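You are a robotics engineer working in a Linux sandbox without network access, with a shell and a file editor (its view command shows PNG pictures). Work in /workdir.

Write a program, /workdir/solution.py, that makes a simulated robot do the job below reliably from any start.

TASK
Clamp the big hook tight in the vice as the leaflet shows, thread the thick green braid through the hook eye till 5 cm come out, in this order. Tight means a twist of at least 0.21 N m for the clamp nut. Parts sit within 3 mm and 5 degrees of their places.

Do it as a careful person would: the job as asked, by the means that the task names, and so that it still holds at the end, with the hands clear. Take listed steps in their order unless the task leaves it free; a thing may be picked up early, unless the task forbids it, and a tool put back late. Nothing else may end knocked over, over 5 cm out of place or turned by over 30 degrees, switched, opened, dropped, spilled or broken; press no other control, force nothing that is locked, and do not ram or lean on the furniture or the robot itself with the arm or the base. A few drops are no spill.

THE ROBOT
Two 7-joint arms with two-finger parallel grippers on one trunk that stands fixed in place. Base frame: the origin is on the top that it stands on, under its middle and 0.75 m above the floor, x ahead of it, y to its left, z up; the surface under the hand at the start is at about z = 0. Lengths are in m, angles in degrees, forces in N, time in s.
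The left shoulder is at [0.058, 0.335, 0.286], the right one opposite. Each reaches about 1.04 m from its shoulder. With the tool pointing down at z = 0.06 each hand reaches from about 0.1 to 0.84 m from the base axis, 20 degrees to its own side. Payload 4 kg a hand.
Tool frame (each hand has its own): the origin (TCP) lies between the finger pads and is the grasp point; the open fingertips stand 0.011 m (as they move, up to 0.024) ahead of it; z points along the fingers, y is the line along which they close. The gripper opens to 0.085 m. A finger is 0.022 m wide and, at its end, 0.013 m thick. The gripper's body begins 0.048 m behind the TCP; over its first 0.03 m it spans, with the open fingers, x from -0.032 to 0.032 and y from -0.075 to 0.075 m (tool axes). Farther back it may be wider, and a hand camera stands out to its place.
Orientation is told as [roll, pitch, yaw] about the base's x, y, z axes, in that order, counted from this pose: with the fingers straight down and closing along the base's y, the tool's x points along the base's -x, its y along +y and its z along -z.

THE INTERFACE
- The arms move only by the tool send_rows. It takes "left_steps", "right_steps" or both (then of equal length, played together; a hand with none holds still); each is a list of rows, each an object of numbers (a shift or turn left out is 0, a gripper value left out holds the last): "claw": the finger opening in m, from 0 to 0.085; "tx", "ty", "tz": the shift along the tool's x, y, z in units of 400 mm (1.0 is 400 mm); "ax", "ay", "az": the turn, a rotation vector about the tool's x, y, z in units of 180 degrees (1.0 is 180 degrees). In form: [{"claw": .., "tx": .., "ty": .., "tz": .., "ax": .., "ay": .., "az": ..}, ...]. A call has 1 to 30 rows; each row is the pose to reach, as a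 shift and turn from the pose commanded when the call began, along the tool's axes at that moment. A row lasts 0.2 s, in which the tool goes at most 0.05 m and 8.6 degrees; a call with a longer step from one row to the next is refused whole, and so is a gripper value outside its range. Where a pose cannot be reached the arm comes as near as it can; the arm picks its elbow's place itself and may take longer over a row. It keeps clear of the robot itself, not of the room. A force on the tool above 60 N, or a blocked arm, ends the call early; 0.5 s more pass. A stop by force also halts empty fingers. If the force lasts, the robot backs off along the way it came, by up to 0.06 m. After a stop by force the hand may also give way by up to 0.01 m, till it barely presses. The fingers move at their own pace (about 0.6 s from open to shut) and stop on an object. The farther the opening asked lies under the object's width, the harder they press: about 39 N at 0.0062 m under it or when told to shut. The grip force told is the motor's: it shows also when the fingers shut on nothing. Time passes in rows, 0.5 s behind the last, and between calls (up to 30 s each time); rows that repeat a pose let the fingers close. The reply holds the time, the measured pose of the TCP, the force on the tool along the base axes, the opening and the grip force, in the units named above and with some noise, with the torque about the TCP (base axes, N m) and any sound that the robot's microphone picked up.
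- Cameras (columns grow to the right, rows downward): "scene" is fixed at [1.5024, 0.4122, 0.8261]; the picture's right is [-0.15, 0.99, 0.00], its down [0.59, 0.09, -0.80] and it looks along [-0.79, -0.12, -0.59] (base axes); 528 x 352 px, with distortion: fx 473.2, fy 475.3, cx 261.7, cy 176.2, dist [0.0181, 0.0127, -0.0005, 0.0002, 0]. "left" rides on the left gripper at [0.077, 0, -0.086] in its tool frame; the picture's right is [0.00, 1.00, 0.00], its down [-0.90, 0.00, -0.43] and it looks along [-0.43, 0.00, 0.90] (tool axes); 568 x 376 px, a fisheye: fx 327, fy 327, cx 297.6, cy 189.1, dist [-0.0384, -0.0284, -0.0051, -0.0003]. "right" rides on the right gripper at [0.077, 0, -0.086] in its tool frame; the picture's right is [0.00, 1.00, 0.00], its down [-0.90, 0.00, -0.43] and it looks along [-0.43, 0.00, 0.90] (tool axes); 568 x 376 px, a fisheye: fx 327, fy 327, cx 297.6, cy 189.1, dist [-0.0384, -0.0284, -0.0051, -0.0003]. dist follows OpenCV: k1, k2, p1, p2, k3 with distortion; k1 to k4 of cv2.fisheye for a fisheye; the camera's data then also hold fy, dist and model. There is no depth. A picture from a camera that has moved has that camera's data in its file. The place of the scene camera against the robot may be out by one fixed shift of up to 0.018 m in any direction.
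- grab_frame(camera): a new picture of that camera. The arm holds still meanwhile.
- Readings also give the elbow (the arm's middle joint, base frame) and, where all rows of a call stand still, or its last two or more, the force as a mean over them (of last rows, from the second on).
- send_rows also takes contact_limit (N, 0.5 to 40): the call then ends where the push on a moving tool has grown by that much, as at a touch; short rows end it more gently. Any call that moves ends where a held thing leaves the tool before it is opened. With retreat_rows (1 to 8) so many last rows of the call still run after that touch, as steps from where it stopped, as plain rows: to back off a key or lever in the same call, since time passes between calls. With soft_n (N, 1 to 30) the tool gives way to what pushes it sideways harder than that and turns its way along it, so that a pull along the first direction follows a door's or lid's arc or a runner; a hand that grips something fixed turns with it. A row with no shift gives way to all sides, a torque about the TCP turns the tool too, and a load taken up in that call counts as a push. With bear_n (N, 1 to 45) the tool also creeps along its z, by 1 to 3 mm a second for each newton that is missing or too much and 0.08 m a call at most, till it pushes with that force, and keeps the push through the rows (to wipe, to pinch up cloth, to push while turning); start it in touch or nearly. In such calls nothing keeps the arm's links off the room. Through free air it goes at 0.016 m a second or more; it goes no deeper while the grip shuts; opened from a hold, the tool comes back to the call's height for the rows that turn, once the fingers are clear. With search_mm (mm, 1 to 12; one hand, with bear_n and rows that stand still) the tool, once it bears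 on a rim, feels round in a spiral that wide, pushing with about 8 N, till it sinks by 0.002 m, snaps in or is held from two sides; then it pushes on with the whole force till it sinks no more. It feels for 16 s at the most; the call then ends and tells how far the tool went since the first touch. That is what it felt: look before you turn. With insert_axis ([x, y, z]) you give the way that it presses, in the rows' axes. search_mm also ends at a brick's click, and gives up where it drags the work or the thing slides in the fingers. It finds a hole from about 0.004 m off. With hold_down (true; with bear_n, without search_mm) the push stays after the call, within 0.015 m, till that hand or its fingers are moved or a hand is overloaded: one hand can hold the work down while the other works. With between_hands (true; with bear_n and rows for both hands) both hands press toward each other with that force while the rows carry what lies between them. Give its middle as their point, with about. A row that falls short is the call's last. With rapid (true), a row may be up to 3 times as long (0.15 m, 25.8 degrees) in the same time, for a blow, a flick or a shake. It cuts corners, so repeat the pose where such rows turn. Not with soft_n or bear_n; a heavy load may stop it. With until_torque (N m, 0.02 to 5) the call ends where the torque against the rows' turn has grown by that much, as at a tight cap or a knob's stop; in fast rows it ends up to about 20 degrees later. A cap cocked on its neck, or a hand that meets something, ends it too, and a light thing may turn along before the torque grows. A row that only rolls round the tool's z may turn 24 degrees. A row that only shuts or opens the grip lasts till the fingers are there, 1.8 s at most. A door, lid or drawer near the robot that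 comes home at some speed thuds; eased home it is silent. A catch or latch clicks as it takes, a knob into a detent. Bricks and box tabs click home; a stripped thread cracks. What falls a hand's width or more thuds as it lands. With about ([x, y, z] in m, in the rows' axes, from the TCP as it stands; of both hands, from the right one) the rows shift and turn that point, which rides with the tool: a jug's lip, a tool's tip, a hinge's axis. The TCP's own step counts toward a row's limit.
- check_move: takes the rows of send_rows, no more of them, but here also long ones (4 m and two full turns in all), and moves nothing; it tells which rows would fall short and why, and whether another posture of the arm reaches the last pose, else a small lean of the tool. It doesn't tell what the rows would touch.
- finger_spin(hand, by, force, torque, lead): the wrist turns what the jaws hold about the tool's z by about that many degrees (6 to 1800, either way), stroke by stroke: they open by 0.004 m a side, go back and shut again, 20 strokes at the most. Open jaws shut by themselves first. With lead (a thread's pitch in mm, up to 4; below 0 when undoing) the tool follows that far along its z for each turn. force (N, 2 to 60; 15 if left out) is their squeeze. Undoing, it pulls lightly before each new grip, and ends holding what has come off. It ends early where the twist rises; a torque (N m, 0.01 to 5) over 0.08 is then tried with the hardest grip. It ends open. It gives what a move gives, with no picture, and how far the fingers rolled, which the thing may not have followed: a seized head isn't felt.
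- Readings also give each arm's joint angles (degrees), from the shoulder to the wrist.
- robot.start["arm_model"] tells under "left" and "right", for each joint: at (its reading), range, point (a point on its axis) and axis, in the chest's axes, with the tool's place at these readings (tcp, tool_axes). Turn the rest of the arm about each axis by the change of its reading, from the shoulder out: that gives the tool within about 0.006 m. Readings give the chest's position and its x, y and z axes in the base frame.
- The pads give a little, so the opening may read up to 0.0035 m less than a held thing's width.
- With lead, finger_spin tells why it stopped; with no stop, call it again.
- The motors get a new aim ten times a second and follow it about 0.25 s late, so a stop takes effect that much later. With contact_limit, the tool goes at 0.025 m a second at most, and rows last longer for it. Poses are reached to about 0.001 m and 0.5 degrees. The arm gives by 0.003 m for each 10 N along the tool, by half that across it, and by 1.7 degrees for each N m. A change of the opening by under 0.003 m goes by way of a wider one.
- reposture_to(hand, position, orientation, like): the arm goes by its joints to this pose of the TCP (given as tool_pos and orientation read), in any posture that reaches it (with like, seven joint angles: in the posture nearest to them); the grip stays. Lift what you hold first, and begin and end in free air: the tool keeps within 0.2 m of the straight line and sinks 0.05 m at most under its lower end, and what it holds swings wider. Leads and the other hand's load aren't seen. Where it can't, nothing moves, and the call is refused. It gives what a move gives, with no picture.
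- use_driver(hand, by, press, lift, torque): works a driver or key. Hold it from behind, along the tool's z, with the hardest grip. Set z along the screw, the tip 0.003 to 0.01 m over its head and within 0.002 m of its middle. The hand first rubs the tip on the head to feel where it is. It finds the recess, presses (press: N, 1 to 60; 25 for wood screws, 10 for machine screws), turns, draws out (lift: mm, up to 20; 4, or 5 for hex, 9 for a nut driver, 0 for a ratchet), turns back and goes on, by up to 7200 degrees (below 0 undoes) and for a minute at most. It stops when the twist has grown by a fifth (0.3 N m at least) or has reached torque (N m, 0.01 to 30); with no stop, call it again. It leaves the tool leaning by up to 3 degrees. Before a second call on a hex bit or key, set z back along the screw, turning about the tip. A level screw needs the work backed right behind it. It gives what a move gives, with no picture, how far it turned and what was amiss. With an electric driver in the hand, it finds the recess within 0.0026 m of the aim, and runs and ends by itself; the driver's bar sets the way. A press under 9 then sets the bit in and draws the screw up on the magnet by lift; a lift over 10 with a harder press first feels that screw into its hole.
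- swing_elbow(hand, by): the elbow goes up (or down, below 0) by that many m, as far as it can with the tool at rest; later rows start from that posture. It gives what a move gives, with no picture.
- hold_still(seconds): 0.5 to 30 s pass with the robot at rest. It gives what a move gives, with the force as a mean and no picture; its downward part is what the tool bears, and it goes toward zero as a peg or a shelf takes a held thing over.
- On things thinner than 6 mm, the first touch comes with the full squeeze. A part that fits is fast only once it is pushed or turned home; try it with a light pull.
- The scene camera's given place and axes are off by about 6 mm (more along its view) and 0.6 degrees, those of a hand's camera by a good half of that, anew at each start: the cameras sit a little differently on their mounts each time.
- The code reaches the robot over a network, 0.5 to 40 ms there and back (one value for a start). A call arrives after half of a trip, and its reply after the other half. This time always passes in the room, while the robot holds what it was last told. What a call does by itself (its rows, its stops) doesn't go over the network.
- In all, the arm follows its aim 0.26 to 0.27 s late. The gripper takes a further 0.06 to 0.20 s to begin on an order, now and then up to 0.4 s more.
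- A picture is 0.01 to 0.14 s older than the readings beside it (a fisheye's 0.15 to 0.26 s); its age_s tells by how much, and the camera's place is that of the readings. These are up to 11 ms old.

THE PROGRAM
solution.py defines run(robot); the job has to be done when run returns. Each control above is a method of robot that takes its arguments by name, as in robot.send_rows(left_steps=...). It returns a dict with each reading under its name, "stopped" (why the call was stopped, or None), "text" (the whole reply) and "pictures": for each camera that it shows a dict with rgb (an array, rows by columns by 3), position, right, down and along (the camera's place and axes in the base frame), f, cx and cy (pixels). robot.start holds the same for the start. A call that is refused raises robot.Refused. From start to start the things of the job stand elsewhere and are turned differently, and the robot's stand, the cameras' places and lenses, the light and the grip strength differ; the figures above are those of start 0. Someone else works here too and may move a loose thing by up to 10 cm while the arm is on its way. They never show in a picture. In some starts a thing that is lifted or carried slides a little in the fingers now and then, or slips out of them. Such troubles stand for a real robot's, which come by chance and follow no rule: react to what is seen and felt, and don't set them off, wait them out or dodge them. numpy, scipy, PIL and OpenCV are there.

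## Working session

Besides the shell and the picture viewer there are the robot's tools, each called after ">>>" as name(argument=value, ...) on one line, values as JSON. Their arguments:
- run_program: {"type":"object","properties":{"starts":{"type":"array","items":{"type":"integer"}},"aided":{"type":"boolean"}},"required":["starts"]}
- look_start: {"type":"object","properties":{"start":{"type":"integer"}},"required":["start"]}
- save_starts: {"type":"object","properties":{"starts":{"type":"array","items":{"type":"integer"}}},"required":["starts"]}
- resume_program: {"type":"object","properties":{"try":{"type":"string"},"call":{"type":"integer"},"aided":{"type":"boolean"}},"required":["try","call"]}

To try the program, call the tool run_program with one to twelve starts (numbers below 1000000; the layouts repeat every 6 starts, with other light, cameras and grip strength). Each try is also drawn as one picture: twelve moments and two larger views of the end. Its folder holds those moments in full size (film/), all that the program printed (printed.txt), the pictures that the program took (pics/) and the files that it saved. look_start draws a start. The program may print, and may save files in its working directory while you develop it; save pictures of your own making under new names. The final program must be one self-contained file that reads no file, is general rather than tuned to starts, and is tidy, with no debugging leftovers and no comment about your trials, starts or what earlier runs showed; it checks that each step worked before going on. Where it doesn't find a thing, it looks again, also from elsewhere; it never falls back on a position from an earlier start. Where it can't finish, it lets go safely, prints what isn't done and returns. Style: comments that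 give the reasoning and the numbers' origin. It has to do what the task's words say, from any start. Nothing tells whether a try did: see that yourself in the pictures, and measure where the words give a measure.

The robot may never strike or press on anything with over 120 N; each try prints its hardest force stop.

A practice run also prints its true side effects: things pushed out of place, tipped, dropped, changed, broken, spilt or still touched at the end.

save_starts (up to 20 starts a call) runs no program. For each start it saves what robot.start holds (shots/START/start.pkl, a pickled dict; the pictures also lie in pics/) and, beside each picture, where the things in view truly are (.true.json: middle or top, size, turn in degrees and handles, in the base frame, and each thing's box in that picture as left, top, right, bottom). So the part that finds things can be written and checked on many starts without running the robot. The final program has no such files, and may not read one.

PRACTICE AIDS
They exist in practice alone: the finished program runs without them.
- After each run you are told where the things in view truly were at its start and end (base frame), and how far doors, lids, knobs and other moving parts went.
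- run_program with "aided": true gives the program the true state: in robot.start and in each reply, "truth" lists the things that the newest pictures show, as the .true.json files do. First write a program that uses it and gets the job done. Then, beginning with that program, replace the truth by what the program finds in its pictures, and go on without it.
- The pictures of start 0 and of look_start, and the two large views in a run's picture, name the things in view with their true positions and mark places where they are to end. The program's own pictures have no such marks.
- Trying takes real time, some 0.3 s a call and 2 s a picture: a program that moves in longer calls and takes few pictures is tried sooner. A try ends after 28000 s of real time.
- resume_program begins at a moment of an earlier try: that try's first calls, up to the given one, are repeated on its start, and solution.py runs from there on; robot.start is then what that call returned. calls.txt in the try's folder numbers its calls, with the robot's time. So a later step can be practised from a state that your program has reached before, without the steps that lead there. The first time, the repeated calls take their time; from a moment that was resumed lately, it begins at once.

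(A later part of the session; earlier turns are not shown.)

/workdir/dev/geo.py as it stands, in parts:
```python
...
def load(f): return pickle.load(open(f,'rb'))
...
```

```bash
cd /workdir; sed -n 1,480p parts/f_job.py
```

```text
# ---------------------------------------------------------------- the work place

TRIES = 5
RIGHT_REST = Pose([0.40, -0.25, 0.33], facing(120))
LEFT_REST = Pose([0.60, 0.40, 0.30], facing(-95))
# Places to look for the vice from, as x, y and heading, high over all that stands on the table.
HIGH_LOOKS = ((0.55, 0.42, 160), (0.60, 0.25, 70), (0.55, 0.10, 0), (0.55, 0.58, -90))
# Places to look for loose things from, in the vice's frame: over the board, then round the vice.
LOW_LOOKS = ((0.26, 0.02, 180), (0.24, -0.01, 0), (0.12, -0.03, -45), (0.17, 0.06, 45),
             (0.02, -0.07, -90), (0.36, 0.08, -90))
# Heading, lean and distance of the pictures that calibrate a camera: all round the vice, as far
# as a wrist turns, and from two distances, without which a shift along the view would not show.
ROUND_THE_VICE = ((85, 20, 0.26), (40, 0, 0.21), (0, 25, 0.21), (-45, 0, 0.21),
                  (-90, -25, 0.21), (-90, 10, 0.21), (-140, -25, 0.26))
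HOVER = 0.045       # from this far above its grasp a thing is in full view
PINCH = 0.016       # the fingers' opening round the braid


def grid(low, high, step=5 * MM):
    """Points that fill a box."""
    lines = [np.linspace(a, b, int((b - a) / step) + 2) for a, b in zip(low, high)]
    return np.stack(np.meshgrid(*lines), axis=-1).reshape(-1, 3)


class Bench:
    """The two hands, the vice that they work at, and the ways of looking and taking there."""

    def __init__(self, robot):
        readings = dict(robot.start)
        self.left, self.right = Hand(robot, "left", readings), Hand(robot, "right", readings)
        self.vice = None
        self.obstacles = None       # points of what stands high enough to be in a hand's way
        self.taken_from = None      # the left hand's pose when it took what it now holds

    def get_bearings(self):
        """Find the vice, and on it how each camera sits."""
        for hand in (self.right, self.left):
            hand.rise(max(0.32 - hand.pose.pos[2], 0))
        self.right.move(RIGHT_REST)
        for x, y, heading in HIGH_LOOKS:
            self.left.move(Pose([x, y, 0.33], facing(heading)))
            self.vice = find_vice(self.left.look())
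            if self.vice:
                break
        else:
            raise Trouble("the vice is not to be seen")
        # Both hands come and go on the vice's open side, away from the leaflet behind it.
        self.left.move(self.vice @ Pose([0.16, -0.02, 0.32], facing(65)))
        self.vice = self.calibrate(self.left)
        self.left.move(LEFT_REST)
        self.right.move(self.vice @ Pose([-0.08, -0.13, 0.28], facing(75)))
        self.calibrate(self.right)
        self.right.move(self.vice @ Pose([-0.12, -0.24, 0.28], facing(-90)), RIGHT_REST)
        head = grid([-0.035, -0.03, BASE_TOP], [0.044, 0.03, PLATE_TOP])
        # The leaflet's foot is 7 cm behind the stud, and it leans away by 35 degrees.
        leaflet = grid([-0.3, 0, 0], [0.07, 0, 0.3], 0.01) @ turn(X, -35).T + 0.07 * Y
        self.obstacles = self.vice(np.vstack([head, leaflet]))

    def calibrate(self, hand):
        """Correct the hand's camera mount; returns the vice's frame as that camera sees it."""
        views = []
        for shift, round_trip in ((0, ROUND_THE_VICE), (15, ROUND_THE_VICE[::-1])):
            for heading, lean, distance in round_trip:
                rot = self.vice.rot @ facing(heading + shift, lean)
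                hand.move(hand.looking_at(self.vice(0.08 * Z), rot, distance))
                views.append(hand.look())
            mount, agreeing = find_mount(views, hand.mount)
            for view in views:
                view.camera = view.tool @ mount
            vice, _, _ = fit_shape(views, base_shape, self.vice, (14, 14, 0), (0, 0, 5))
            vice, share, depth = fit_shape(views, base_shape, vice, (3, 3, 0), (0, 0, 2), depth=4)
            if agreeing > 200 and share > 0.5:
                hand.mount = mount.shifted(depth * mount.rot[:, 2])
                return vice
        raise Trouble(f"the {hand.side} camera's pictures of the vice do not agree")

    def survey(self):
        """Pairs of pictures of the table, 6 cm apart, from one place after the other."""
        for x, y, heading in LOW_LOOKS:
            yield self.left.look_twice(self.vice @ Pose([x, y, 0.21], facing(heading)), -0.06, WIDE)

    def look_round(self, point, distance):
        """Pictures of a place at the vice from three sides; asked again, from three others."""
        for shift in (0, 20):
            views = []
            for heading, lean in ((0, 0), (-45, -20), (-90, -25)):
                rot = self.vice.rot @ facing(heading + shift, lean)
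                self.left.travel(self.left.looking_at(point, rot, distance), opening=WIDE)
                views.append(self.left.look())
            yield views

    def way_in(self, tips, headings, opening, reach):
        """The left hand's pose with the fingers' lowest edge at `tips`, or None if there is none.

        The hand leans only as far as the arm's length or the vice demand, on the whole way down.
        """
        for lean in sorted(range(33, -34, -3), key=abs):
            for heading in headings:
                rot = facing(heading, lean)
                tool = holding(reach * Z, tips + 11 * MM * abs(rot[2, 0]) * Z, rot)
                way = [tool.shifted(up * Z) for up in np.linspace(0, CLEAR - tool.pos[2], 6)]
                if self.left.reaches(way[-1]) and all(hand_gap(p, opening, self.obstacles) > 3 * MM for p in way):
                    return tool
        return None

    def hover(self, grasp, opening):
        """Two pictures from over a grasp, the first from the side away from the vice if that is in reach."""
        side = np.copysign(0.03, grasp.rot[:, 1] @ (grasp.pos - self.vice.pos))
        if not self.left.reaches(grasp.shifted((CLEAR - grasp.pos[2]) * Z) @ Pose(side * Y)):
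            side = -side
        return self.left.look_twice(grasp.shifted(HOVER * Z), side, opening)

    def lower_onto(self, grasp, opening, spare):
        """Feel down to a grasp; tells whether the left hand came within `spare` of it."""
        hand, ready = self.left, grasp.shifted(0.025 * Z)
        if not hand.move(ready, opening=opening, step=0.005, touch=5):
            hand.settle(ready)
            hand.move(grasp, step=0.005, touch=5)
        return hand.pose.pos[2] < grasp.pos[2] + spare

    def carry(self, goal):
        """Bring a load up to the vice at a slant, so that it has little way to fall if it slips."""
        here = self.left.pose
        back = (here.pos - goal.pos) * [1, 1, 0]
        distance = np.linalg.norm(back)
        # 4 cm clear the pegs, rests and parts on the board; the vice and the hook in it need 14 cm.
        lift = 0.04 if distance > 0.18 else max(goal.pos[2] - here.pos[2], 0.04)
        self.left.move(here.shifted(lift * Z), goal.shifted(min(distance, 0.14) * unit(back)), goal, step=0.025)

    def let_go(self):
        self.left.grip(min(self.left.reading("width") + 0.016, WIDE))
        self.taken_from = None
        self.left.rise(0.05)

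    def put_back(self):
        """Lay what the left hand holds where it was taken from."""
        try:
            self.left.travel(self.taken_from.shifted(0.025 * Z), step=0.025)
            self.left.move(self.taken_from, step=0.005, touch=4)
        except Slipped:
            pass
        self.let_go()

    def rest_right(self):
        """Let the right hand go, and take it out by the vice's open side."""
        if self.right.reading("width") < PINCH / 2:
            self.right.grip(PINCH)
            self.right.move(self.right.pose.shifted(self.vice.rot @ [-0.005, -0.03, 0.005]), step=0.02)
        if np.linalg.norm(self.right.pose.pos - RIGHT_REST.pos) > 0.02:
            self.right.move(self.right.pose.shifted(self.vice.rot @ [-0.04, -0.07, 0.08]), RIGHT_REST)

    def clear_hands(self):
        """Leave both hands open, empty and away from the work."""
        try:
            if self.vice:
                self.rest_right()
            if self.taken_from:
                self.put_back()
            self.left.travel(LEFT_REST, opening=WIDE)
        except Slipped:         # braid that clung to a pad has come off
            self.clear_hands()


# ---------------------------------------------------------------- clamping the hook

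TORQUE = 0.3        # N m; 0.21 are asked, and the reading's noise is 0.02
PITCH = 1.25        # mm, of the M8 stud


class Clamping:
    """Hook, disc and nut onto the vice, in the leaflet's order."""

    def __init__(self, bench):
        self.bench, self.hand = bench, bench.left

    def search(self, part):
        """Where a part lies.  Its print on the leaflet does not fit both pictures at one place."""
        for views in self.bench.survey():
            for guess in part.guesses(views[1]):
                pose, share = part.fit_lying(views, guess)
                if share > 0.5 and -0.006 < pose.pos[2] < 0.035:
                    return pose
        raise Trouble(f"the {part.name} is not to be found")

    def grasp(self, part, pose):
        tool = self.bench.way_in(*part.grasp(pose, self.hand.shoulder), part.opening, part.reach)
        if not tool:
            raise Trouble(f"the hand cannot get at the {part.name}")
        return tool

    def pick(self, part, pose):
        """Take a part; returns its pose in the tool's frame, or None if it was not got."""
        hand = self.hand
        # It may have been moved meanwhile, so only the close pictures count.
        pose, share = part.fit_lying(self.bench.hover(self.grasp(part, pose), part.opening), pose)
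        if share < 0.5:
            return None
        # The ground may stop the fingers up to 6 mm early; the part's top would stop them at 10 mm.
        if self.bench.lower_onto(self.grasp(part, pose), part.opening, spare=7 * MM):
            hand.grip(0)
            if hand.holds(part):
                self.bench.taken_from = hand.pose
                return part.in_fingers(hand.pose.inverse() @ pose)
            hand.grip(part.opening)
        hand.rise(HOVER)
        return None

    def put(self, part, held):
        """Lower the held part onto its seat; tells whether it got there."""
        hand, seat = self.hand, self.bench.vice @ part.seat
        above = seat.shifted((STUD_TOP + 0.014 - seat.pos[2]) * Z)
        over = seat.shifted((part.entry + 6 * MM) * Z)
        self.bench.carry(above @ held.inverse())
        for _ in range(3):
            # The part may have slid in the fingers on the way, or on the try before.
            view = hand.look()
            if not hand.holds(part):
                raise Slipped()
            pose, share = part.fit_held(view, view.tool @ held)
            if share > 0.35:
                held = view.tool.inverse() @ pose
            hand.move(above @ held.inverse(), over @ held.inverse(), step=0.01)
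            hand.settle(over @ held.inverse())
            goal = seat.shifted(-5 * MM * Z) @ held.inverse()
            for _ in range(3):
                free = hand.reading("contact_force")
                hand.move(goal, step=0.003, touch=4)
                if hand.pose.pos[2] < goal.pos[2] + 8 * MM:
                    return True
                # A chamfer pushes the part the way it has to go: follow, by the arm's give and more.
                aside = 0.6 * MM * unit((hand.reading("contact_force") - free) * [1, 1, 0])
                goal = goal.shifted(aside)
                hand.move(hand.pose.shifted(aside + 2 * MM * Z))
            hand.move(above @ held.inverse(), step=0.01)
        return False

    def inspect(self, part):
        """The part's pose on the vice, or None if it is not there."""
        for views in self.bench.look_round(self.bench.vice([0.02, -0.01, 0.085]), 0.2):
            pose, share = part.fit_seated(views, self.bench.vice @ part.seat)
            if share > 0.4:
                return pose
        return None

    def mount(self, part):
        """Bring a part to its seat, however often it has to be taken up; returns its pose there."""
        pose = None
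        for _ in range(TRIES):
            held, pose = self.pick(part, pose or self.search(part)), None
            if not held:
                continue
            try:
                if not self.put(part, held):
                    self.bench.put_back()
                    continue
            except Slipped:
                print(f"The {part.name} slipped out of the fingers.")
            self.bench.let_go()
            pose = self.inspect(part)
            if pose:
                off = (self.bench.vice @ part.seat).inverse() @ pose
                # The task allows 3 mm and 5 degrees.
                if np.linalg.norm(off.pos) < 2.7 * MM and max(abs(off.yaw), angle_between(off.rot[:, 2], Z)) < 4:
                    self.bench.obstacles = np.vstack([self.bench.obstacles, pose(part.body)])
                    return pose
        raise Trouble(f"the {part.name} is not in its place")

    def resists(self):
        """Turn the nut on in small steps with the hardest grip; tells whether it bears the full twist."""
        self.hand.grip(0)
        for _ in range(20):
            self.hand.rows([{"az": 1.5 / 180}])
            if self.hand.holds(NUT) and self.hand.reading("wrist_torque")[2] > TORQUE:
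                return True
        return False

    def tighten(self):
        """Put the nut on and spin it down; it is tight when it lies on the disc and resists."""
        hand, vice = self.hand, self.bench.vice
        nut = self.mount(NUT)
        for _ in range(3):
            # The fingertips stay 5 mm above the nut's foot, and so above the disc.
            grasp = holding(NUT.reach * Z, vice((nut.pos[2] + 5 * MM) * Z), vice.rot @ facing(-45))
            hand.travel(grasp.shifted(0.025 * Z), opening=NUT.opening)
            if not self.bench.lower_onto(grasp, NUT.opening, spare=3 * MM):
                raise Trouble("the fingers do not get round the nut")
            hand.settle(grasp)
            # The nut has 8 mm, or 6.4 turns, to go, and each stroke loses a little.
            for _ in range(4):
                if hand.call("finger_spin", hand=hand.side, by=1080, force=15, torque=TORQUE, lead=PITCH):
                    break
            hand.move(Pose(hand.pose.pos, grasp.rot))       # back to where the wrist has room
            firm = self.resists()
            self.bench.let_go()
            nut = self.inspect(NUT)
            if not nut:
                raise Trouble("the nut is no longer on the stud")
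            if firm and nut.pos[2] < DISC.seat.pos[2] + DISC.height + 2 * MM:
                return
        raise Trouble("the nut does not come tight")


# ---------------------------------------------------------------- threading the braid

# The hands' axes at the eye, in the vice's frame; the braid goes through toward -y.  The left
# hand leans back, against the stub's droop, and tips away from the nut.  The right one comes from
# the side with its camera below, and stands up near the table; it tips toward its shoulder, for reach.
FEEDING = turn(Y, 10) @ facing(-90, 20)
DRAWING = turn(Z, -10) @ turn(Y, -20) @ facing(-90, -60)
LAYING = turn(Z, -10) @ turn(Y, -10) @ facing(-90, -32)
OUTLET = np.array([11 * MM, 0, 14.5 * MM])      # where the braid leaves the left fingers
INLET = np.array([-6 * MM, 0, TIP])             # where it enters the right ones
GRIP_AT = 34 * MM       # this far from the tip, the fingers fit between the braid's two rests
DEPTH = 8 * MM          # of the braid between the pads; the rests leave 13 mm under it
DRAWN = 0.08            # with so much out, the tip reaches the vice's base and cannot run back
ENOUGH = 0.055          # 5 cm are asked; the pictures may err by 3 mm


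def raised(end):
    """Whether an end lies nearer to the height of the rests than to that of the board."""
    return bool(along(end, np.linspace(0, GRIP_AT))[:, 2].mean() > (BOARD_TOP + REST_TOP) / 2 + MM)


class Threading:
    """The left hand pushes a short stub of braid through the eye, the right one pulls it on."""

    def __init__(self, bench):
        self.bench, self.left, self.right = bench, bench.left, bench.right
        self.eye = self.out = self.steel = None
        self.rests = None       # a frame on the braid's rests: z along the fingers, x toward the tip
        self.tried = []         # the tips of the ends that the hand has gone for

    def find_eye(self):
        guess = self.bench.vice @ HOOK.seat @ Pose(EYE)
        for views in self.bench.look_round(guess.pos, 0.175):
            pose, share, _ = fit_shape(views, about(EYE, eye_shape), guess, (4, 4, 3), (0, 3, 3))
            if share > 0.4:
                self.eye, self.out = Pose(pose.pos, guess.rot), -guess.rot[:, 1]
                self.steel = self.eye(HOOK.body - EYE)
                return
        raise Trouble("the hook's eye is not in its place")

    def grip_at(self, end):
        """How far from its tip an end is taken.  One that has to go onto the rests first needs no stub."""
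        return GRIP_AT if not self.rests or (raised(end) and length(end) > GRIP_AT + 0.015) else 0.014

    def grasp(self, end):
        """The left hand's pose for taking an end, the camera over the tip, or None."""
        if length(end) < self.grip_at(end) + 0.005:
            return None
        before, place, behind = along(end, self.grip_at(end) + np.array([-0.01, 0, 0.01]))
        return self.bench.way_in(place - DEPTH * Z, [bearing(before - behind)], 0.012, TIP)

    def search(self):
        """An end of the braid that can be taken: a raised one first, else the one tried least."""
        def rank(end):
            tries = sum(np.linalg.norm(end[0] - tip) < 0.02 for tip in self.tried)
            return tries - 3 * (raised(end) and self.grip_at(end) == GRIP_AT), -length(end)

        for views in self.bench.survey():
            # An end is taken from the board, or from as low as the table: never from another thing's top.
            ends = [end for end in ends_in_space(*views) if self.grasp(end)
                    and -0.012 < end[0, 2] < (0.035 if on_wood(views[1], end[0], 0.012) else 0.016)]
            if ends:
                return min(ends, key=rank)
        raise Trouble("no end of the braid can be got at")

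    def note_rests(self, end):
        """An end that is raised when the braid is first seen lies on its rests."""
        if not self.tried and raised(end) and self.grip_at(end) == GRIP_AT:
            self.rests = Pose([*along(end, GRIP_AT)[:2], REST_TOP + MM], self.grasp(end).rot)

    def pick(self, seen):
        """Take an end with the left hand.

        Returns where in the tool's frame the braid's point at GRIP_AT then is, or None.
        """
        self.note_rests(seen)
        # Half open, the fingers do not hide the braid.
        first, second = self.bench.hover(self.grasp(seen), 0.05)
        end = max((end for end in ends_in_space(second, first)
                   if np.linalg.norm(end[0] - seen[0]) < 0.02 and self.grasp(end)), key=length, default=None)
        if end is not None:
            self.note_rests(end)
        self.tried.append(seen[0])
        if end is None or not self.bench.lower_onto(self.grasp(end), 0.012, spare=DEPTH + 5 * MM):
            self.left.rise(HOVER)
            return None
        level = min(self.left.pose.inverse()(along(end, self.grip_at(end)))[2], TIP - MM)
        # The fingertips' very edge holds only under the full squeeze.
        if level > TIP - DEPTH / 2 or not self.left.nip():
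            self.left.grip(0)
        self.bench.taken_from = self.left.pose
        return np.array([self.grip_at(end) - GRIP_AT, 0, level])

    def lay_on_rests(self, held):
        """Drag the end onto its rests from behind, so that the braid trails straight, and let go."""
        hand, goal = self.left, self.rests @ Pose(-held)
        behind, over = (goal @ Pose(-back * X - 0.018 * Z) for back in (0.09, 0))
        up = hand.pose.shifted(max(behind.pos[2] - hand.pose.pos[2], 0) * Z)
        # The less of the braid hangs from the fingers the better, so they stay low if the vice allows it.
        if all(hand_gap(pose, 0, self.bench.obstacles) > 0.015 for pose in hand.plan([up, behind], 0.02)):
            hand.move(up, behind, step=0.02)
        else:
            hand.travel(behind, step=0.025)
        hand.move(over, step=0.015)
        hand.move(goal, step=0.005, touch=4)
        self.bench.let_go()

    def measure_stub(self):
        """The braid that stands out of the left fingers, tip first, in the tool's frame, or None.

        The left camera sees it from above and the right one from the side.
        """
        vice = self.bench.vice
        show = holding(OUTLET, vice([0.19, 0.02, 0.15]), vice.rot @ turn(Z, 45) @ FEEDING)
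        self.left.travel(show, step=0.025)
        for rot in (facing(55, 65), facing(50, 52)):
            watch = self.right.looking_at(show(OUTLET + 0.012 * X), vice.rot @ rot, 0.14, upward=20)
            away = (watch @ Pose(-0.1 * Z)).shifted(0.05 * Z)
            self.right.move(away, watch, opening=PINCH)
            top, side = self.left.look(), self.right.look()
            self.right.move(away)
            for end in ends_in_space(top, side):
                stub = top.tool.inverse()(end)
                # It begins between the pads, at whatever depth they hold it.
                if stub[0, 0] > OUTLET[0] + 6 * MM and np.all(np.abs(stub[-1] - OUTLET) < [0.007, 0.004, 0.014]):
                    return stub
        return None

    def way_through(self, stub):
        """The left hand's poses that bring one point of the stub after the other to the eye's middle.

        There are none for a stub that is too short, too long or too crooked.
        """
        ahead = unit(stub[0] - along(stub, 14 * MM))
        rot = self.eye.rot @ FEEDING
        # The eye takes a stub that is 20 degrees askew; the hand turns for what is more.
        askew = bearing(self.eye.rot.T @ rot @ ahead) + 90
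        rot = turn(Z, np.clip(askew, -20, 20) - askew) @ rot
        poses = [holding(point, self.eye.pos, rot) for point in along(stub, np.arange(0, length(stub), MM))]
        poses = [pose for pose in poses if hand_gap(pose, 0, self.steel) > 3.5 * MM]
        # The right fingers need 12 mm of it; a 10 mm eye of 3 mm wire is shut to it beyond 50 degrees.
        if not 12 < len(poses) < 40 or angle_between(rot @ ahead, self.out) > 50:
            return []
        return [holding(stub[0] + 8 * MM * ahead, self.eye.pos, rot)] + poses[::-3][::-1]

    def feed(self, stub, way):
        """Push the stub through the eye; tells whether it passed."""
        hand = self.left
        hand.move(way[0].shifted(0.04 * Z - 0.015 * self.out), step=0.025)
        hand.move(way[0], step=0.015)
        hand.settle(way[0])
        hand.move(*way[1:], touch=3)
        # A stub that has met the ring, or slid in the fingers, misses its place by 3 mm, or 9 pixels.
        view = hand.look()
        tip = view.project(way[-1](stub[0]))
        return any(np.linalg.norm(line[0] - tip) < 9 for line in braid_ends(view))

    def pinch(self, end):
        """Take as much of the end with the right fingers as they can get.

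        Returns how far from the tip they hold it, or None if they have missed it.
        """
        hand, rot, options = self.right, self.eye.rot @ DRAWING, []
        depths = np.arange(0, min(length(end), 0.045), MM)
        points = along(end, depths)
        for depth, point in zip(depths, points):
            for inset in (0, 4 * MM, 8 * MM):
                tool = holding(INLET - inset * Z, point, rot)
                local = tool.inverse()(points)
                between = (np.abs(local[:, 0]) < 10 * MM) & (local[:, 2] < TIP - MM)
                # Lower than 3 cm under the eye, the camera would meet the table.
                if between.any() and (point - self.eye.pos) @ self.out > 0 and point[2] > self.eye.pos[2] - 0.03:
                    tool = tool @ Pose(local[between, 1].mean() * Y)
                    if hand_gap(tool, PINCH, self.steel) > 3.5 * MM:
                        options.append((between.sum(), depth, inset, tool))
        if not options:
            return None
        _, depth, _, tool = max(options)
```

```bash
cd /workdir; sed -n 480,600p parts/f_job.py; cat parts/d_braid.py; cat mk.sh; cat dev/hooks.py dev/base.py dev/drop.py dev/x5.py
```

```text
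        _, depth, _, tool = max(options)
        ready = tool.shifted(0.03 * self.out)
        hand.move(ready.shifted(0.08 * self.out + 0.1 * Z), ready.shifted(0.04 * self.out + 0.02 * Z), ready,
                  opening=PINCH)
        hand.settle(ready)
        hand.move(tool, step=0.005, touch=3)
        if hand.nip():
            return depth
        self.bench.rest_right()
        return None

    def hand_over(self):
        """Get the braid from the left hand through the eye into the right one.

        Returns how far from the tip that holds it, or None if the left hand still has it.
        """
        for _ in range(3):
            stub = self.measure_stub()
            way = [] if stub is None else self.way_through(stub)
            if not way:
                return None
            depth = self.pinch(self.left.pose(stub)) if self.feed(stub, way) else None
            if depth is not None:
                self.left.grip(PINCH)
                self.bench.taken_from = None
                self.left.move(self.left.pose @ Pose(-0.04 * Z), step=0.02)
                return depth
            self.left.move(self.left.pose.shifted(-0.03 * self.out), step=0.01)
        return None

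    def draw(self, depth):
        """Pull the braid out, and bring the end down before letting go, so that it does not swing back."""
        span = DRAWN - depth
        level, down = (span * turn(X, degrees) @ -Y for degrees in (18, 53))
        if not self.right.move(holding(INLET, self.eye(level), self.eye.rot @ DRAWING), step=0.005, touch=8):
            self.right.move(holding(INLET, self.eye(0.96 * down), self.eye.rot @ LAYING), step=0.01)

    def end_through_eye(self):
        """The end that hangs out of the eye, tip first, or None."""
        opening = self.eye(grid([-3 * MM, -MM, -5 * MM], [3 * MM, MM, 0], 0.5 * MM))
        for views in self.bench.look_round(self.eye(-0.025 * Z), 0.2):
            maps = [cv2.dilate(braid_strength(view), np.ones((3, 3), np.uint8)) for view in views]

            def green(points):
                return np.array([view.sample(chart, view.project(points)) > 0 for view, chart in zip(views, maps)])

            ends = [end[(end - self.eye.pos) @ self.out > 0] for i, j in ((2, 1), (2, 0), (1, 0))
                    for end in ends_in_space(views[i], views[j]) if (end[0] - self.eye.pos) @ self.out > 3 * MM]
            # Two pictures may agree on a line by chance, but not three.
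            ends = [end for end in ends if np.linalg.norm(end - self.eye.pos, axis=1).min() < 0.02
                    and green(end).all(axis=0).mean() > 0.8]
            # The first picture shows the eye edge-on, the others show whether the braid is inside it.
            if ends and green(opening)[1:].all(axis=0).any():
                return max(ends, key=lambda end: np.linalg.norm(end[0] - self.eye.pos))
        return None

    def bring_end(self):
        """Get an end through the eye into the right hand; returns how far from the tip that holds it."""
        held = self.pick(self.search())
        if held is None:
            return None
        # Taken from flat ground the braid creeps out of the fingertips, so it goes by way of its rests.
        ready = held[0] == 0 and held[2] <= TIP - DEPTH / 2
        from_tip = self.hand_over() if ready or not self.rests else None
        if from_tip is None:
            self.bench.rest_right()
            if self.rests:
                self.lay_on_rests(held)
            else:
                self.bench.put_back()
        return from_tip

    def thread(self):
        self.find_eye()
        end, unseen = None, False       # what hangs out of the eye, and whether that may have changed
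        for _ in range(3 * TRIES):
            try:
                if unseen:
                    self.bench.let_go()
                    self.bench.rest_right()
                    end, unseen = self.end_through_eye(), False
                if end is not None and np.linalg.norm(end[0] - self.eye.pos) > ENOUGH:
                    return
                from_tip = self.bring_end() if end is None else self.pinch(end)
                if from_tip is not None:
                    self.draw(from_tip)
                unseen = from_tip is not None or end is not None
            except Slipped:
                print("The braid slipped out of the fingers.")
                unseen = True
        raise Trouble("the braid does not stay in the eye")


def run(robot):
    bench = Bench(robot)
    clamping = Clamping(bench)
    steps = [("finding the vice", bench.get_bearings),
             ("laying the hook in the vice", lambda: clamping.mount(HOOK)),
             ("putting the disc on", lambda: clamping.mount(DISC)),
             ("tightening the nut", clamping.tighten),
             ("threading the braid", Threading(bench).thread)]
    try:
        while steps:
            steps[0][1]()
            del steps[0]
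        print("The hook is clamped tight and the braid hangs through its eye.")
    except Trouble as trouble:
        print(f"Not done: {', '.join(name for name, _ in steps)} ({trouble}).")
    try:
        bench.clear_hands()
    except Trouble as trouble:
        print(f"The hands are not clear ({trouble}).")
# ---------------------------------------------------------------- the braid

def braid_strength(view):
    """How much greener each pixel is than its surroundings; 0 where it is not braid.

    Close up the braid stands out by about 0.3 on wood, table and vice alike, and from 0.3 m
    by 0.1.  The median over 21 pixels removes green things that are wider than it ever looks.
    """
    r, g, b = np.moveaxis(np.log(view.smooth + 8), -1, 0)
    green = np.clip((g - (r + b) / 2) * 160 + 100, 92, 255)      # red counts as no less green than grey
    strength = (green - cv2.medianBlur(np.rint(green).astype(np.uint8), 21)) / 160
    # Brass is green by this measure too, but redder; so is the vice's wall, but bluer.
    strength[(g - r < -0.12) | (g - b < -0.2)] = 0
    count, labels = cv2.connectedComponents((strength > 0.045).astype(np.uint8))
    sure = np.bincount(labels[strength > 0.08], minlength=count) >= 20
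    nearby = cv2.dilate(strength, np.ones((7, 7), np.uint8))
    return strength * sure[labels] * (strength > 0.3 * nearby)


def braid_ends(view):
    """Each end of green line in a picture, as pixels along its middle from the tip inward.

    At an end, the green pixels nearby all lie to one side.  Where the braid only passes out
    of sight it seems to end as well; a second picture tells the two apart.
    """
    strength = braid_strength(view)
    cells = np.argwhere(strength > 0)[:, ::-1].astype(float)
    if len(cells) < 12:
        return []
    weights, tree = strength[strength > 0], KDTree(cells)
    neighbours = tree.sparse_distance_matrix(tree, 3.0, output_type="coo_matrix").tocsr()
    lopsided = np.array([np.linalg.norm(cells[near].mean(axis=0) - cell)
                         for cell, near in zip(cells, tree.query_ball_point(cells, 14))])
    lines = []
    while lopsided.max() > 5:
        start = np.argmax(lopsided)
        way = dijkstra(neighbours, indices=start, limit=204)
        lopsided[way < 14] = 0
        line = []
        for low in range(4, 200, 2):
            band = (way >= low) & (way < low + 4)
            # The braid is 10 pixels wide at the most; a band that spreads farther has come to a crossing.
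            if not band.any() or np.ptp(cells[band], axis=0).max() > 14:
                break
            line.append(np.average(cells[band], axis=0, weights=weights[band]))
        if len(line) < 6:
            continue
        # The tip is where the green has faded to half, along the line's last stretch.
        onward = line[0] + np.arange(0, 12, 0.25)[:, None] * unit(line[0] - line[4])
        fade = view.sample(strength, onward)
        lines.append(np.vstack([onward[np.nonzero(fade >= 0.5 * fade[0])[0][-1]], line]))
    return lines


def meeting(view_a, pixels_a, view_b, pixels_b):
    """Where the rays of two pictures pass nearest to each other, and the gap between them."""
    a, b = view_a.rays(pixels_a), view_b.rays(pixels_b)
    base, across = view_b.camera.pos - view_a.camera.pos, np.cross(a, b)
    reach_a, reach_b = (np.sum(np.cross(base, ray) * across, -1, keepdims=True)
                        / np.maximum(np.sum(across ** 2, -1, keepdims=True), 1e-9) for ray in (b, a))
    on_a, on_b = view_a.camera.pos + reach_a * a, view_b.camera.pos + reach_b * b
    return (on_a + on_b) / 2, np.linalg.norm(on_a - on_b, axis=-1)


def along(line, distances):
    """The points of a line at these distances from its beginning."""
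    travelled = np.r_[0, np.cumsum(np.linalg.norm(np.diff(line, axis=0), axis=1))]
    return np.stack([np.interp(distances, travelled, column) for column in line.T], axis=-1)


def length(line):
    return float(np.linalg.norm(np.diff(line, axis=0), axis=1).sum())


def ends_in_space(first, second):
    """The ends of the braid that both pictures show, as lines in the base frame, tip first.

    From the tip on, each pixel of the first line is paired with the pixel of the second whose
    ray meets its own nearest to the point before.  Lines that are not the same soon part.
    """
    ends, others = [], [along(line, np.arange(0, length(line), 0.5)) for line in braid_ends(second)]
    for line in braid_ends(first):
        for other in others:
            tip, gap = meeting(first, line[0], second, other[0])
            if gap > 2.5 * MM or np.linalg.norm(first.project(tip) - line[0]) > 5:
                continue
            end = [tip]
            for pixel in along(line, np.arange(2, length(line), 2)):
                points, gaps = meeting(first, pixel, second, other)
                steps = np.linalg.norm(points - end[-1], axis=1)
                best = np.argmin(gaps + 0.15 * steps)
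                if gaps[best] > 1.5 * MM or steps[best] > 8 * MM:
                    break
                end.append(points[best])
            if len(end) >= 7:
                ends.append(savgol_filter(end, 7, 1, axis=0))
    return ends


#!/bin/bash
cd /workdir; cat parts/a_head.py parts/b_vision.py parts/c_find.py parts/d_braid.py parts/e_hand.py parts/f_job.py > final.py
cat final.py "$@" > solution.py; python -m pyflakes final.py 2>/dev/null; python -c "import ast;ast.parse(open('solution.py').read())"


# ======== development hooks (not part of the final program)
import pickle, traceback, sys, time
np.set_printoptions(precision=2, suppress=True, linewidth=220)
LOG = open('log.txt', 'w'); STATE = {'n': 0, 'truth': {}, 'bench': None, 'thr': None, 'calls': 0}
CLASSES = (Bench, Clamping, Threading)
def log(*a): print(*a, file=LOG); LOG.flush()
def caller():
    f = sys._getframe(2); names = []
    while f:
        if isinstance(f.f_locals.get('self'), CLASSES) and f.f_code.co_name != 'w': names.append(f.f_code.co_name)
        f = f.f_back
    names = [n for n in names if n not in ('look_round', 'hover', 'lower_onto', '<listcomp>')]
    return names[0] if names else '?'
def vf(p):
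    j = STATE['bench']
    return (j.vice.inverse()(p) if j and j.vice else np.array(p)) * 1e3
_call = Hand.call
def wcall(self, control, **k):
    try: return _call(self, control, **k)
    finally:
        r = self.readings; STATE['calls'] += 1; s = r['stopped']
        if sys._getframe(1).f_code.co_name == 'nip': STATE.setdefault('nip', []).append('%.1f/%.1f' % (self.reading('width') * 1e3, self.reading('grasp_force')))
        elif sys._getframe(3).f_code.co_name == 'nip': pass
        elif control != 'hold_still' or caller() in ('tighten',):
            extra = [l for l in r['text'].split('\n') if any(w in l for w in ('sound', 'heard', 'thud', 'crack', 'click', 'out of reach', 'short'))]
            log('  #%d' % STATE['calls'], caller(), self.side[0], control[:6], r['clock'], vf(self.pose.pos), self.reading('orientation'), 'F', self.reading('contact_force'), 'T', self.reading('wrist_torque'), 'w', self.reading('width'), self.reading('grasp_force'), 'q7', self.reading('joint angles')[6], (s or '').replace('stopped in ', '')[:75], ' '.join(extra)[:80])
Hand.call = wcall
_nip = Hand.nip
def wnip(self):
    STATE['nip'] = []; r = _nip(self); log('STEP nip', self.side, r, *STATE['nip']); return r
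Hand.nip = wnip
def wlook(self):
    self.call("hold_still", seconds=0.6)
    rep = self.robot.grab_frame(camera=self.side); pic = dict(rep["pictures"][self.side]); STATE['calls'] += 1
    v = View(pic, self.pose, self.mount); STATE['n'] += 1; v.name = '%02d%s_%s' % (STATE['n'], self.side[0], caller())
    pic.update(p=v.tool.pos, R=v.tool.rot, truth=rep.get('truth'), mount=(self.mount.pos, self.mount.rot), width=self.reading('width'))
    j = STATE['bench']; t = STATE['thr']; eye = t and t.eye; pic['vice'] = j.vice and (j.vice.pos, j.vice.rot); pic['eye'] = eye and (eye.pos, eye.rot)
    pickle.dump(pic, open(v.name + '.pkl', 'wb')); v.truth = {t['name']: t for t in rep.get('truth') or []}; STATE['truth'] = v.truth
    b = v.truth.get('thick green braid')
    log(' pic', v.name, '#%d' % STATE['calls'], *([eye.inverse()(np.array(b['corners'][:-1])).__mul__(1e3).round().astype(int).tolist()] if b and eye and 'corners' in b else []))
    return v
Hand.look = wlook
def true_pose(part):
    t = STATE['truth'].get(part.name)
    if not t: return None
    return holding(np.array([0.0323, -0.0005, 0]) if part is HOOK else part.height / 2 * Z, np.array(t['centre']), turn(Z, t['yaw'])), t['tilt']
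for cls in (Round, Hook):
    for name in ('fit_lying', 'fit_held', 'fit_seated'):
        def wrap(f, name):
            def w(self, views, guess):
                p, sh = f(self, views, guess); t = true_pose(self); d = guess.inverse() @ p
                log(' FIT', name, self.name, 'share %.2f' % sh, 'at', vf(p.pos), 'moved', d.pos * 1e3, 'tilt %.1f' % angle_between(p.rot[:, 2], Z), 'yaw %.1f' % p.yaw, *(('err', (p.pos - t[0].pos) * 1e3, 'true tilt', t[1]) if t else ()))
                return p, sh
            return w
        setattr(cls, name, wrap(getattr(cls, name), name))
_fm = find_mount
def find_mount(views, told):
    m, n = _fm(views, told); log(' MOUNT', n, told.inverse()(m.pos) * 1e3); return m, n
def brief(r):
    if isinstance(r, Pose): return 'Pose%s yaw %.1f' % (r.pos * 1e3, r.yaw)
    if isinstance(r, np.ndarray) and r.ndim == 2:
        t = STATE['thr']; q = t.eye.inverse()(r) if t and t.eye and np.linalg.norm(r[0]) > 0.2 else r
        return 'line %s .. %s len %.1f' % (q[0] * 1e3, q[-1] * 1e3, length(r) * 1e3)
    if isinstance(r, (tuple, list)): return len(r)
    return str(r)[:60]
for cls in CLASSES:
    for name in [n for n in vars(cls) if n not in ('survey', 'look_round', 'way_in', 'grasp', 'hover', 'grip_at', 'note_rests') and callable(getattr(cls, n))]:
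        def wrap(f, name):
            def w(self, *a, **k):
                if isinstance(self, Bench): STATE['bench'] = self
                if isinstance(self, Threading): STATE['thr'] = self
                try: r = f(self, *a, **k)
                except Exception as e: log('STEP', name, 'RAISED', repr(e)[:150]); raise
                if name != '__init__': log('STEP', name, getattr(a[0], 'name', '') if a else '', '->', brief(r), '#%d' % STATE['calls'])
                if name in ('get_bearings', 'mount'): save_state()
                return r
            return w
        setattr(cls, name, wrap(getattr(cls, name), name))
def save_state():
    j = STATE['bench']
    pickle.dump({'mounts': [(h.mount.pos, h.mount.rot) for h in (j.left, j.right)], 'vice': j.vice and (j.vice.pos, j.vice.rot), 'model': {h.side: h.model for h in (j.left, j.right)}, 'obstacles': j.obstacles}, open('state.pkl', 'wb'))
_run = run
def run(robot):
    try: _run(robot)
    except Exception: traceback.print_exc(limit=-3); traceback.print_exc(file=LOG)
    save_state()

import glob, os
def load_bench(robot):
    """Bench with the calibration of an earlier run on this start."""
    tag = os.path.basename(os.getcwd()).split('_', 1)[1].split('_')[0]
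    for f in sorted(glob.glob('/workdir/runs/*_%s/state.pkl' % tag), reverse=True):
        if f[14:17] >= '015' and 'MOUNT' in open(f.replace('state.pkl', 'log.txt')).read() and (s := pickle.load(open(f, 'rb')))['obstacles'] is not None: break
    else: raise SystemError('no state for ' + os.getcwd())
    log('state from', f)
    robot.start.setdefault('arm_model', s['model'])
    if 'left' not in (robot.start.get('pictures') or {}) or 'right' not in robot.start['pictures']:
        robot.start['pictures'] = {k: dict(right=X, down=Y, along=Z, position=Z) for k in ('left', 'right')}
    b = Bench(robot); b.left.mount, b.right.mount = (Pose(*m) for m in s['mounts']); b.vice = Pose(*s['vice']); b.obstacles = s['obstacles']
    return b

# ---- drop injection: the left fingers open at a chosen moment of a carry
import os, random
START = int(os.getcwd().split('start')[-1].split('_')[0])
PLAN = {}
def inject(hand, goals, part, step):
    """Go so far along the way, open the fingers, and report a slip."""
    path = hand.plan(goals, step); k = max(1, int(part * (len(path) - 1)))
    _move(hand, *path[1:k + 1:2], path[k], step=step); w = float(hand.reading('width'))
    hand.grip(min(w + 0.012, WIDE)); hand.call('hold_still', seconds=1.0); hand.grip(0)
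    print(' drop', vf(hand.pose.pos).round(), end=' '); log('STEP INJECT', vf(hand.pose.pos)); raise Slipped('injected')
_move = Hand.move
def dmove(self, *goals, **k):
    if self.side == 'left' and STATE['bench'] and STATE['bench'].taken_from and not k.get('touch'):
        c = caller(); f = sys._getframe(1)
        while f and not isinstance(f.f_locals.get('part'), (Round, Hook)): f = f.f_back
        key = (f.f_locals['part'].name.split()[-1] if f else 'braid', c)
        if PLAN.get(key): inject(self, goals, PLAN[key].pop(0), k.get('step', 0.035))
    return _move(self, *goals, **k)
Hand.move = dmove
def _run(robot):
    b = load_bench(robot); c = Clamping(b); L = b.left; rnd = random.Random(START)
    b.right.rise(0.07); b.right.move(RIGHT_REST); L.rise(0.06); L.move(b.vice @ Pose([0.3, 0.05, 0.3], facing(180)))
    def tr(part):
        t = STATE['truth'].get(part.name); return t and (vf(t['centre']).round().astype(int).tolist(), 'tilt', t['tilt'], 'yaw', t['yaw'])
    for part in (NUT, HOOK, DISC):
        for k in range(3):
            try:
                pose = c.search(part); a = tr(part); held = c.pick(part, pose); print(part.name, a, 'picked' if held else 'NOT PICKED')
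            except Trouble as e: print(part.name, tr(part), e); break
            if not held: continue
            if k == 2: b.put_back(); break
            PLAN[(part.name.split()[-1], 'carry')] = [rnd.uniform(0.25, 0.65)]
            try: b.carry((b.vice @ part.seat).shifted((STUD_TOP + 0.014 - part.seat.pos[2]) * Z) @ held.inverse())
            except Slipped: b.let_go()
```

```bash
cd /workdir; ls runs runs/* | head -80; ls shots | head -50; cat dev/off.py
```

```text
runs:
002_start0
003_start0
004_start0
005_start0
006_start0
007_start0
008_start0
008_start1
008_start2
008_start3
008_start4
008_start5
009_start0
009_start6
010_start0
011_start1
012_start1
013_start12
013_start13
013_start14
013_start15
013_start16
013_start17
013_start18
013_start19
014_start20
014_start21
014_start22
014_start23
015_start24
015_start25
015_start26
015_start27
015_start28
015_start29
016_start25
016_start26
017_start25
018_start26
018_start27
019_start25
019_start27
020_start0
020_start12
020_start13
020_start2
020_start24
020_start29
020_start3
020_start4
020_start5
020_start6
021_start25
021_start26
021_start29
021_start30
021_start33
021_start34
022_start33
023_start30
024_start30
025_start25
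026_start26
027_start25
027_start26
027_start33
027_start34

runs/002_start0:
board0.pkl
braid0.pkl
calls.txt
disc0.pkl
film
film.png
hook0.pkl
hook1.pkl
hook2.pkl
leaf.pkl
0
1
10
11
2
3
4
5
6
7
8
9
import sys,pickle,time,glob,os
exec(''.join(open(f'/workdir/parts/{n}.py').read() for n in('a_head','b_vision','c_find','d_braid','e_hand','f_job')))
np.set_printoptions(precision=2,suppress=True,linewidth=200)
def V(run,n,mount=None):
    f=glob.glob(f'/workdir/runs/{run}/{n}*.pkl')[0]; p=pickle.load(open(f,'rb')); tool=Pose(p['p'],p['R'])
    mount=mount or (Pose(*p['mount']) if 'mount' in p else tool.inverse()@told_camera(p)); v=View(p,tool,mount); v.mount=mount; v.truth=p['truth']; v.name=run[4:]+' '+os.path.basename(f)[:-4]
    v.vice=p.get('vice') and Pose(*p['vice']); v.eye=p.get('eye') and Pose(*p['eye']); return v
def VS(run,key): return [V(run,os.path.basename(f)[:-4]) for f in sorted(glob.glob(f'/workdir/runs/{run}/*{key}*.pkl'),key=lambda f:int(os.path.basename(f).split('_')[0][:-1]))]
def TR(v,name):
    for t in v.truth or []:
        if t['name']==name: return t
def overlay(v,shape,pose,sc=3,pad=25,size=None):
    P,N,C=shape(pose.inverse()(v.camera.pos)); return marks(v,pose(P),sc,pad,size)
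def marks(v,P,sc=3,pad=25,size=None):
    px=v.project(P); px=px[v.sees(px)]
    if not len(px): return np.zeros((10,10,3),np.uint8)
    a=np.maximum(px.min(0)-pad,0).astype(int); b=(px.max(0)+pad).astype(int)
    im=v.rgb[a[1]:b[1],a[0]:b[0],::-1]
    if size: sc=size/max(im.shape[:2])
    im=cv2.resize(np.ascontiguousarray(im),None,fx=sc,fy=sc,interpolation=cv2.INTER_CUBIC)
    for q in (px-a+0.5)*sc-0.5: cv2.circle(im,tuple(np.rint(q).astype(int).tolist()),1,(255,0,255),-1)
    cv2.putText(im,getattr(v,'name',''),(2,12),0,0.45,(0,255,255),1)
    return im
def plain(v,sc=1):
    im=cv2.resize(v.rgb[:,:,::-1].copy(),None,fx=sc,fy=sc,interpolation=cv2.INTER_AREA); cv2.putText(im,v.name,(2,12),0,0.45,(0,255,255),1); return im
def draw(v,lines=None):
    im=plain(v); im[braid_strength(v)>0]=(0,255,255)
    for l in (braid_ends(v) if lines is None else lines):
        cv2.polylines(im,[np.rint(l).astype(np.int32)],False,(0,0,255),1); cv2.circle(im,tuple(np.rint(l[0]).astype(int).tolist()),5,(255,0,255),1)
    return im
def sheet(ims,cols,out='/workdir/v/a.png'):
    h=max(i.shape[0] for i in ims); w=max(i.shape[1] for i in ims)
    ims=[cv2.copyMakeBorder(i,0,h-i.shape[0],0,w-i.shape[1],0) for i in ims]
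    while len(ims)%cols: ims.append(np.zeros_like(ims[0]))
    cv2.imwrite(out,np.vstack([np.hstack(ims[i:i+cols]) for i in range(0,len(ims),cols)]))
```

```bash
cd /workdir; for s in 25 26 33 34; do echo == $s; cat runs/027_start$s/printed.txt | head -30; done; grep -v '^  #' runs/014_start21/log.txt | grep -n -i -B3 -A12 slipped | head -60; ls shots/0 shots/0/pics; python - <<E
import json
t=json.load(open('shots/0/pics/000_scene.true.json'))
for x in (t if isinstance(t,list) else t.get('things',t)): print({k:v for k,v in x.items() if k!='corners'})
E
```

```text
== 25
clamp nut ([423, -47, 19], 'tilt', 0, 'yaw', 44.0) picked
 drop [279. -29. 112.] clamp nut ([271, -61, 25], 'tilt', 148, 'yaw', 19.0) NOT PICKED
clamp nut ([271, -61, 25], 'tilt', 148, 'yaw', 19.0) NOT PICKED
big hook ([238, -53, 23], 'tilt', 0, 'yaw', 30.0) NOT PICKED
big hook ([238, -53, 23], 'tilt', 0, 'yaw', 30.0) NOT PICKED
big hook ([238, -53, 23], 'tilt', 0, 'yaw', 30.0) NOT PICKED
clamp disc ([352, -46, 15], 'tilt', 0, 'yaw', 44.0) picked
 drop [161. -21. 135.] clamp disc ([158, -19, 14], 'tilt', 21, 'yaw', 39.0) NOT PICKED
clamp disc ([158, -19, 14], 'tilt', 21, 'yaw', 39.0) NOT PICKED
== 26
clamp nut ([421, -52, 19], 'tilt', 0, 'yaw', 45.0) picked
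 drop [232. -25. 126.] clamp nut ([218, -22, 19], 'tilt', 0, 'yaw', 44.0) NOT PICKED
clamp nut ([218, -22, 19], 'tilt', 0, 'yaw', 44.0) NOT PICKED
big hook ([238, -59, 23], 'tilt', 0, 'yaw', 49.0) picked
 drop [251. -70.  94.] big hook ([225, -57, 23], 'tilt', 0, 'yaw', 40.0) picked
 drop [240. -74.  99.] big hook ([223, -85, 16], 'tilt', 17, 'yaw', 10.0) the big hook is not to be found
clamp disc ([350, -52, 15], 'tilt', 0, 'yaw', 45.0) picked
 drop [223. -35. 115.] clamp disc ([221, -70, 23], 'tilt', 20, 'yaw', 72.0) NOT PICKED
clamp disc ([221, -70, 23], 'tilt', 20, 'yaw', 72.0) NOT PICKED
== 33
clamp nut ([391, -64, 19], 'tilt', 0, 'yaw', 44.0) picked
 drop [228. -35. 121.] clamp nut ([358, -56, 25], 'tilt', 90, 'yaw', -130.0) NOT PICKED
clamp nut ([358, -56, 25], 'tilt', 90, 'yaw', -130.0) the clamp nut is not to be found
big hook ([206, -62, 23], 'tilt', 0, 'yaw', 44.0) picked
 drop [193. -66. 135.] big hook ([143, -12, 19], 'tilt', 16, 'yaw', 98.0) picked
 drop [177.   1. 137.] big hook ([142, -4, 17], 'tilt', 1, 'yaw', 59.0) NOT PICKED
clamp disc ([321, -64, 15], 'tilt', 0, 'yaw', 44.0) picked
 drop [240. -47. 104.] clamp disc ([240, -47, 22], 'tilt', 17, 'yaw', 44.0) NOT PICKED
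clamp disc ([259, -71, 15], 'tilt', 0, 'yaw', 36.0) NOT PICKED
== 34
clamp nut ([400, -62, 19], 'tilt', 0, 'yaw', 41.0) picked
 drop [256. -37. 115.] clamp nut ([258, -40, 19], 'tilt', 0, 'yaw', 46.0) NOT PICKED
clamp nut ([269, -12, 19], 'tilt', 0, 'yaw', 46.0) picked
big hook ([215, -49, 23], 'tilt', 0, 'yaw', 41.0) picked
 drop [209. -60. 121.] big hook ([85, -49, 11], 'tilt', 159, 'yaw', -129.0) the big hook is not to be found
clamp disc ([330, -58, 15], 'tilt', 0, 'yaw', 41.0) picked
 drop [179. -32. 128.] clamp disc ([178, -31, 27], 'tilt', 0, 'yaw', 34.0) picked
 drop [115. -20. 143.] clamp disc ([151, 0, 15], 'tilt', 180, 'yaw', -87.0) picked
shots/0:
pics
start.pkl

shots/0/pics:
000_left.json
000_left.png
000_left.true.json
000_right.json
000_right.png
000_right.true.json
000_scene.json
000_scene.png
000_scene.true.json
{'name': 'big hook', 'centre': [0.658, 0.279, 0.023], 'size': [0.107, 0.044, 0.018], 'yaw': 40.0, 'tilt': 0, 'foot_top_z': [0.014, 0.032], 'box': [246, 220, 268, 251]}
{'name': 'clamp disc', 'centre': [0.746, 0.354, 0.015], 'size': [0.048, 0.048, 0.012], 'yaw': 40.0, 'tilt': 0, 'foot_top_z': [0.009, 0.021], 'box': [277, 256, 298, 275]}
{'name': 'clamp nut', 'centre': [0.8, 0.399, 0.019], 'size': [0.032, 0.032, 0.019], 'yaw': 40.0, 'tilt': 0, 'foot_top_z': [0.009, 0.028], 'box': [298, 276, 314, 292]}
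{'name': 'thick green braid', 'centre': [0.634, 0.391, 0.012], 'top_z': 0.022, 'box': [282, 211, 346, 270]}
{'name': 'hook eye', 'top': [0.705, 0.294, 0.023], 'size': [0.01, 0.01], 'yaw': 40.0}
{'name': 'rubber stamp', 'centre': [0.431, 0.629, 0.039], 'size': [0.062, 0.032, 0.078], 'yaw': 135.0, 'tilt': 0, 'foot_top_z': [0.0, 0.078], 'handles': [[0.431, 0.629, 0.061]], 'box': [387, 171, 410, 202]}
{'name': 'vice leaflet', 'centre': [0.24, 0.184, 0.133], 'size': [0.42, 0.193, 0.265], 'yaw': 45.0, 'tilt': 0, 'foot_top_z': [0.0, 0.265], 'box': [192, 43, 318, 189]}
{'name': 'lid', 'centre': [0.279, 0.633, 0.059], 'size': [0.17, 0.098, 0.017], 'yaw': 45.0, 'tilt': 0, 'foot_top_z': [0.051, 0.068], 'box': [369, 130, 429, 168]}
{'name': 'batch card', 'centre': [0.527, 0.647, 0.0], 'size': [0.127, 0.076, 0.0], 'yaw': 45.0, 'tilt': 0, 'foot_top_z': [0.0, 0.0], 'box': [381, 201, 438, 239]}
{'name': 'tying vice', 'centre': [0.495, 0.177, 0.053], 'size': [0.15, 0.095, 0.106], 'yaw': 45.0, 'tilt': 0, 'foot_top_z': [0.0, 0.106], 'box': [205, 158, 263, 216]}
{'name': 'kitchen scale', 'centre': [0.417, 0.445, 0.009], 'size': [0.17, 0.22, 0.018], 'yaw': 45.0, 'tilt': 0, 'foot_top_z': [0.0, 0.018], 'box': [285, 157, 378, 212]}
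{'name': 'batch card', 'centre': [0.601, 0.566, 0.0], 'size': [0.127, 0.076, 0.0], 'yaw': 49.0, 'tilt': 0, 'foot_top_z': [0.0, 0.0], 'box': [349, 216, 409, 257]}
{'name': 'ink pad', 'centre': [0.453, 0.742, 0.008], 'size': [0.11, 0.072, 0.016], 'yaw': 45.0, 'tilt': 0, 'foot_top_z': [0.0, 0.016], 'box': [418, 184, 469, 219]}
{'name': 'kitchen scale tare button', 'centre': [0.517, 0.423, 0.019], 'handles': [[0.517, 0.423, 0.021]], 'moves': 'slides', 'axis': [0.0, 0.0, -1.0], 'now': -0.0, 'shut_open': [0.0, 0.002], 'box': [320, 201, 326, 206]}
{'name': 'rig tub', 'centre': [0.279, 0.633, 0.03], 'size': [0.162, 0.09, 0.061], 'yaw': 45.0, 'tilt': 0, 'foot_top_z': [0.0, 0.061], 'box': [372, 147, 421, 177]}
{'name': 'ink pad lid', 'centre': [0.401, 0.794, 0.016], 'handles': [[0.374, 0.822, 0.016]], 'moves': 'turns', 'axis': [-0.71, -0.71, 0.0], 'pivot': [0.427, 0.768, 0.017], 'now': 180.0, 'shut_open': [0.0, 180.0], 'box': [435, 175, 485, 204]}
```

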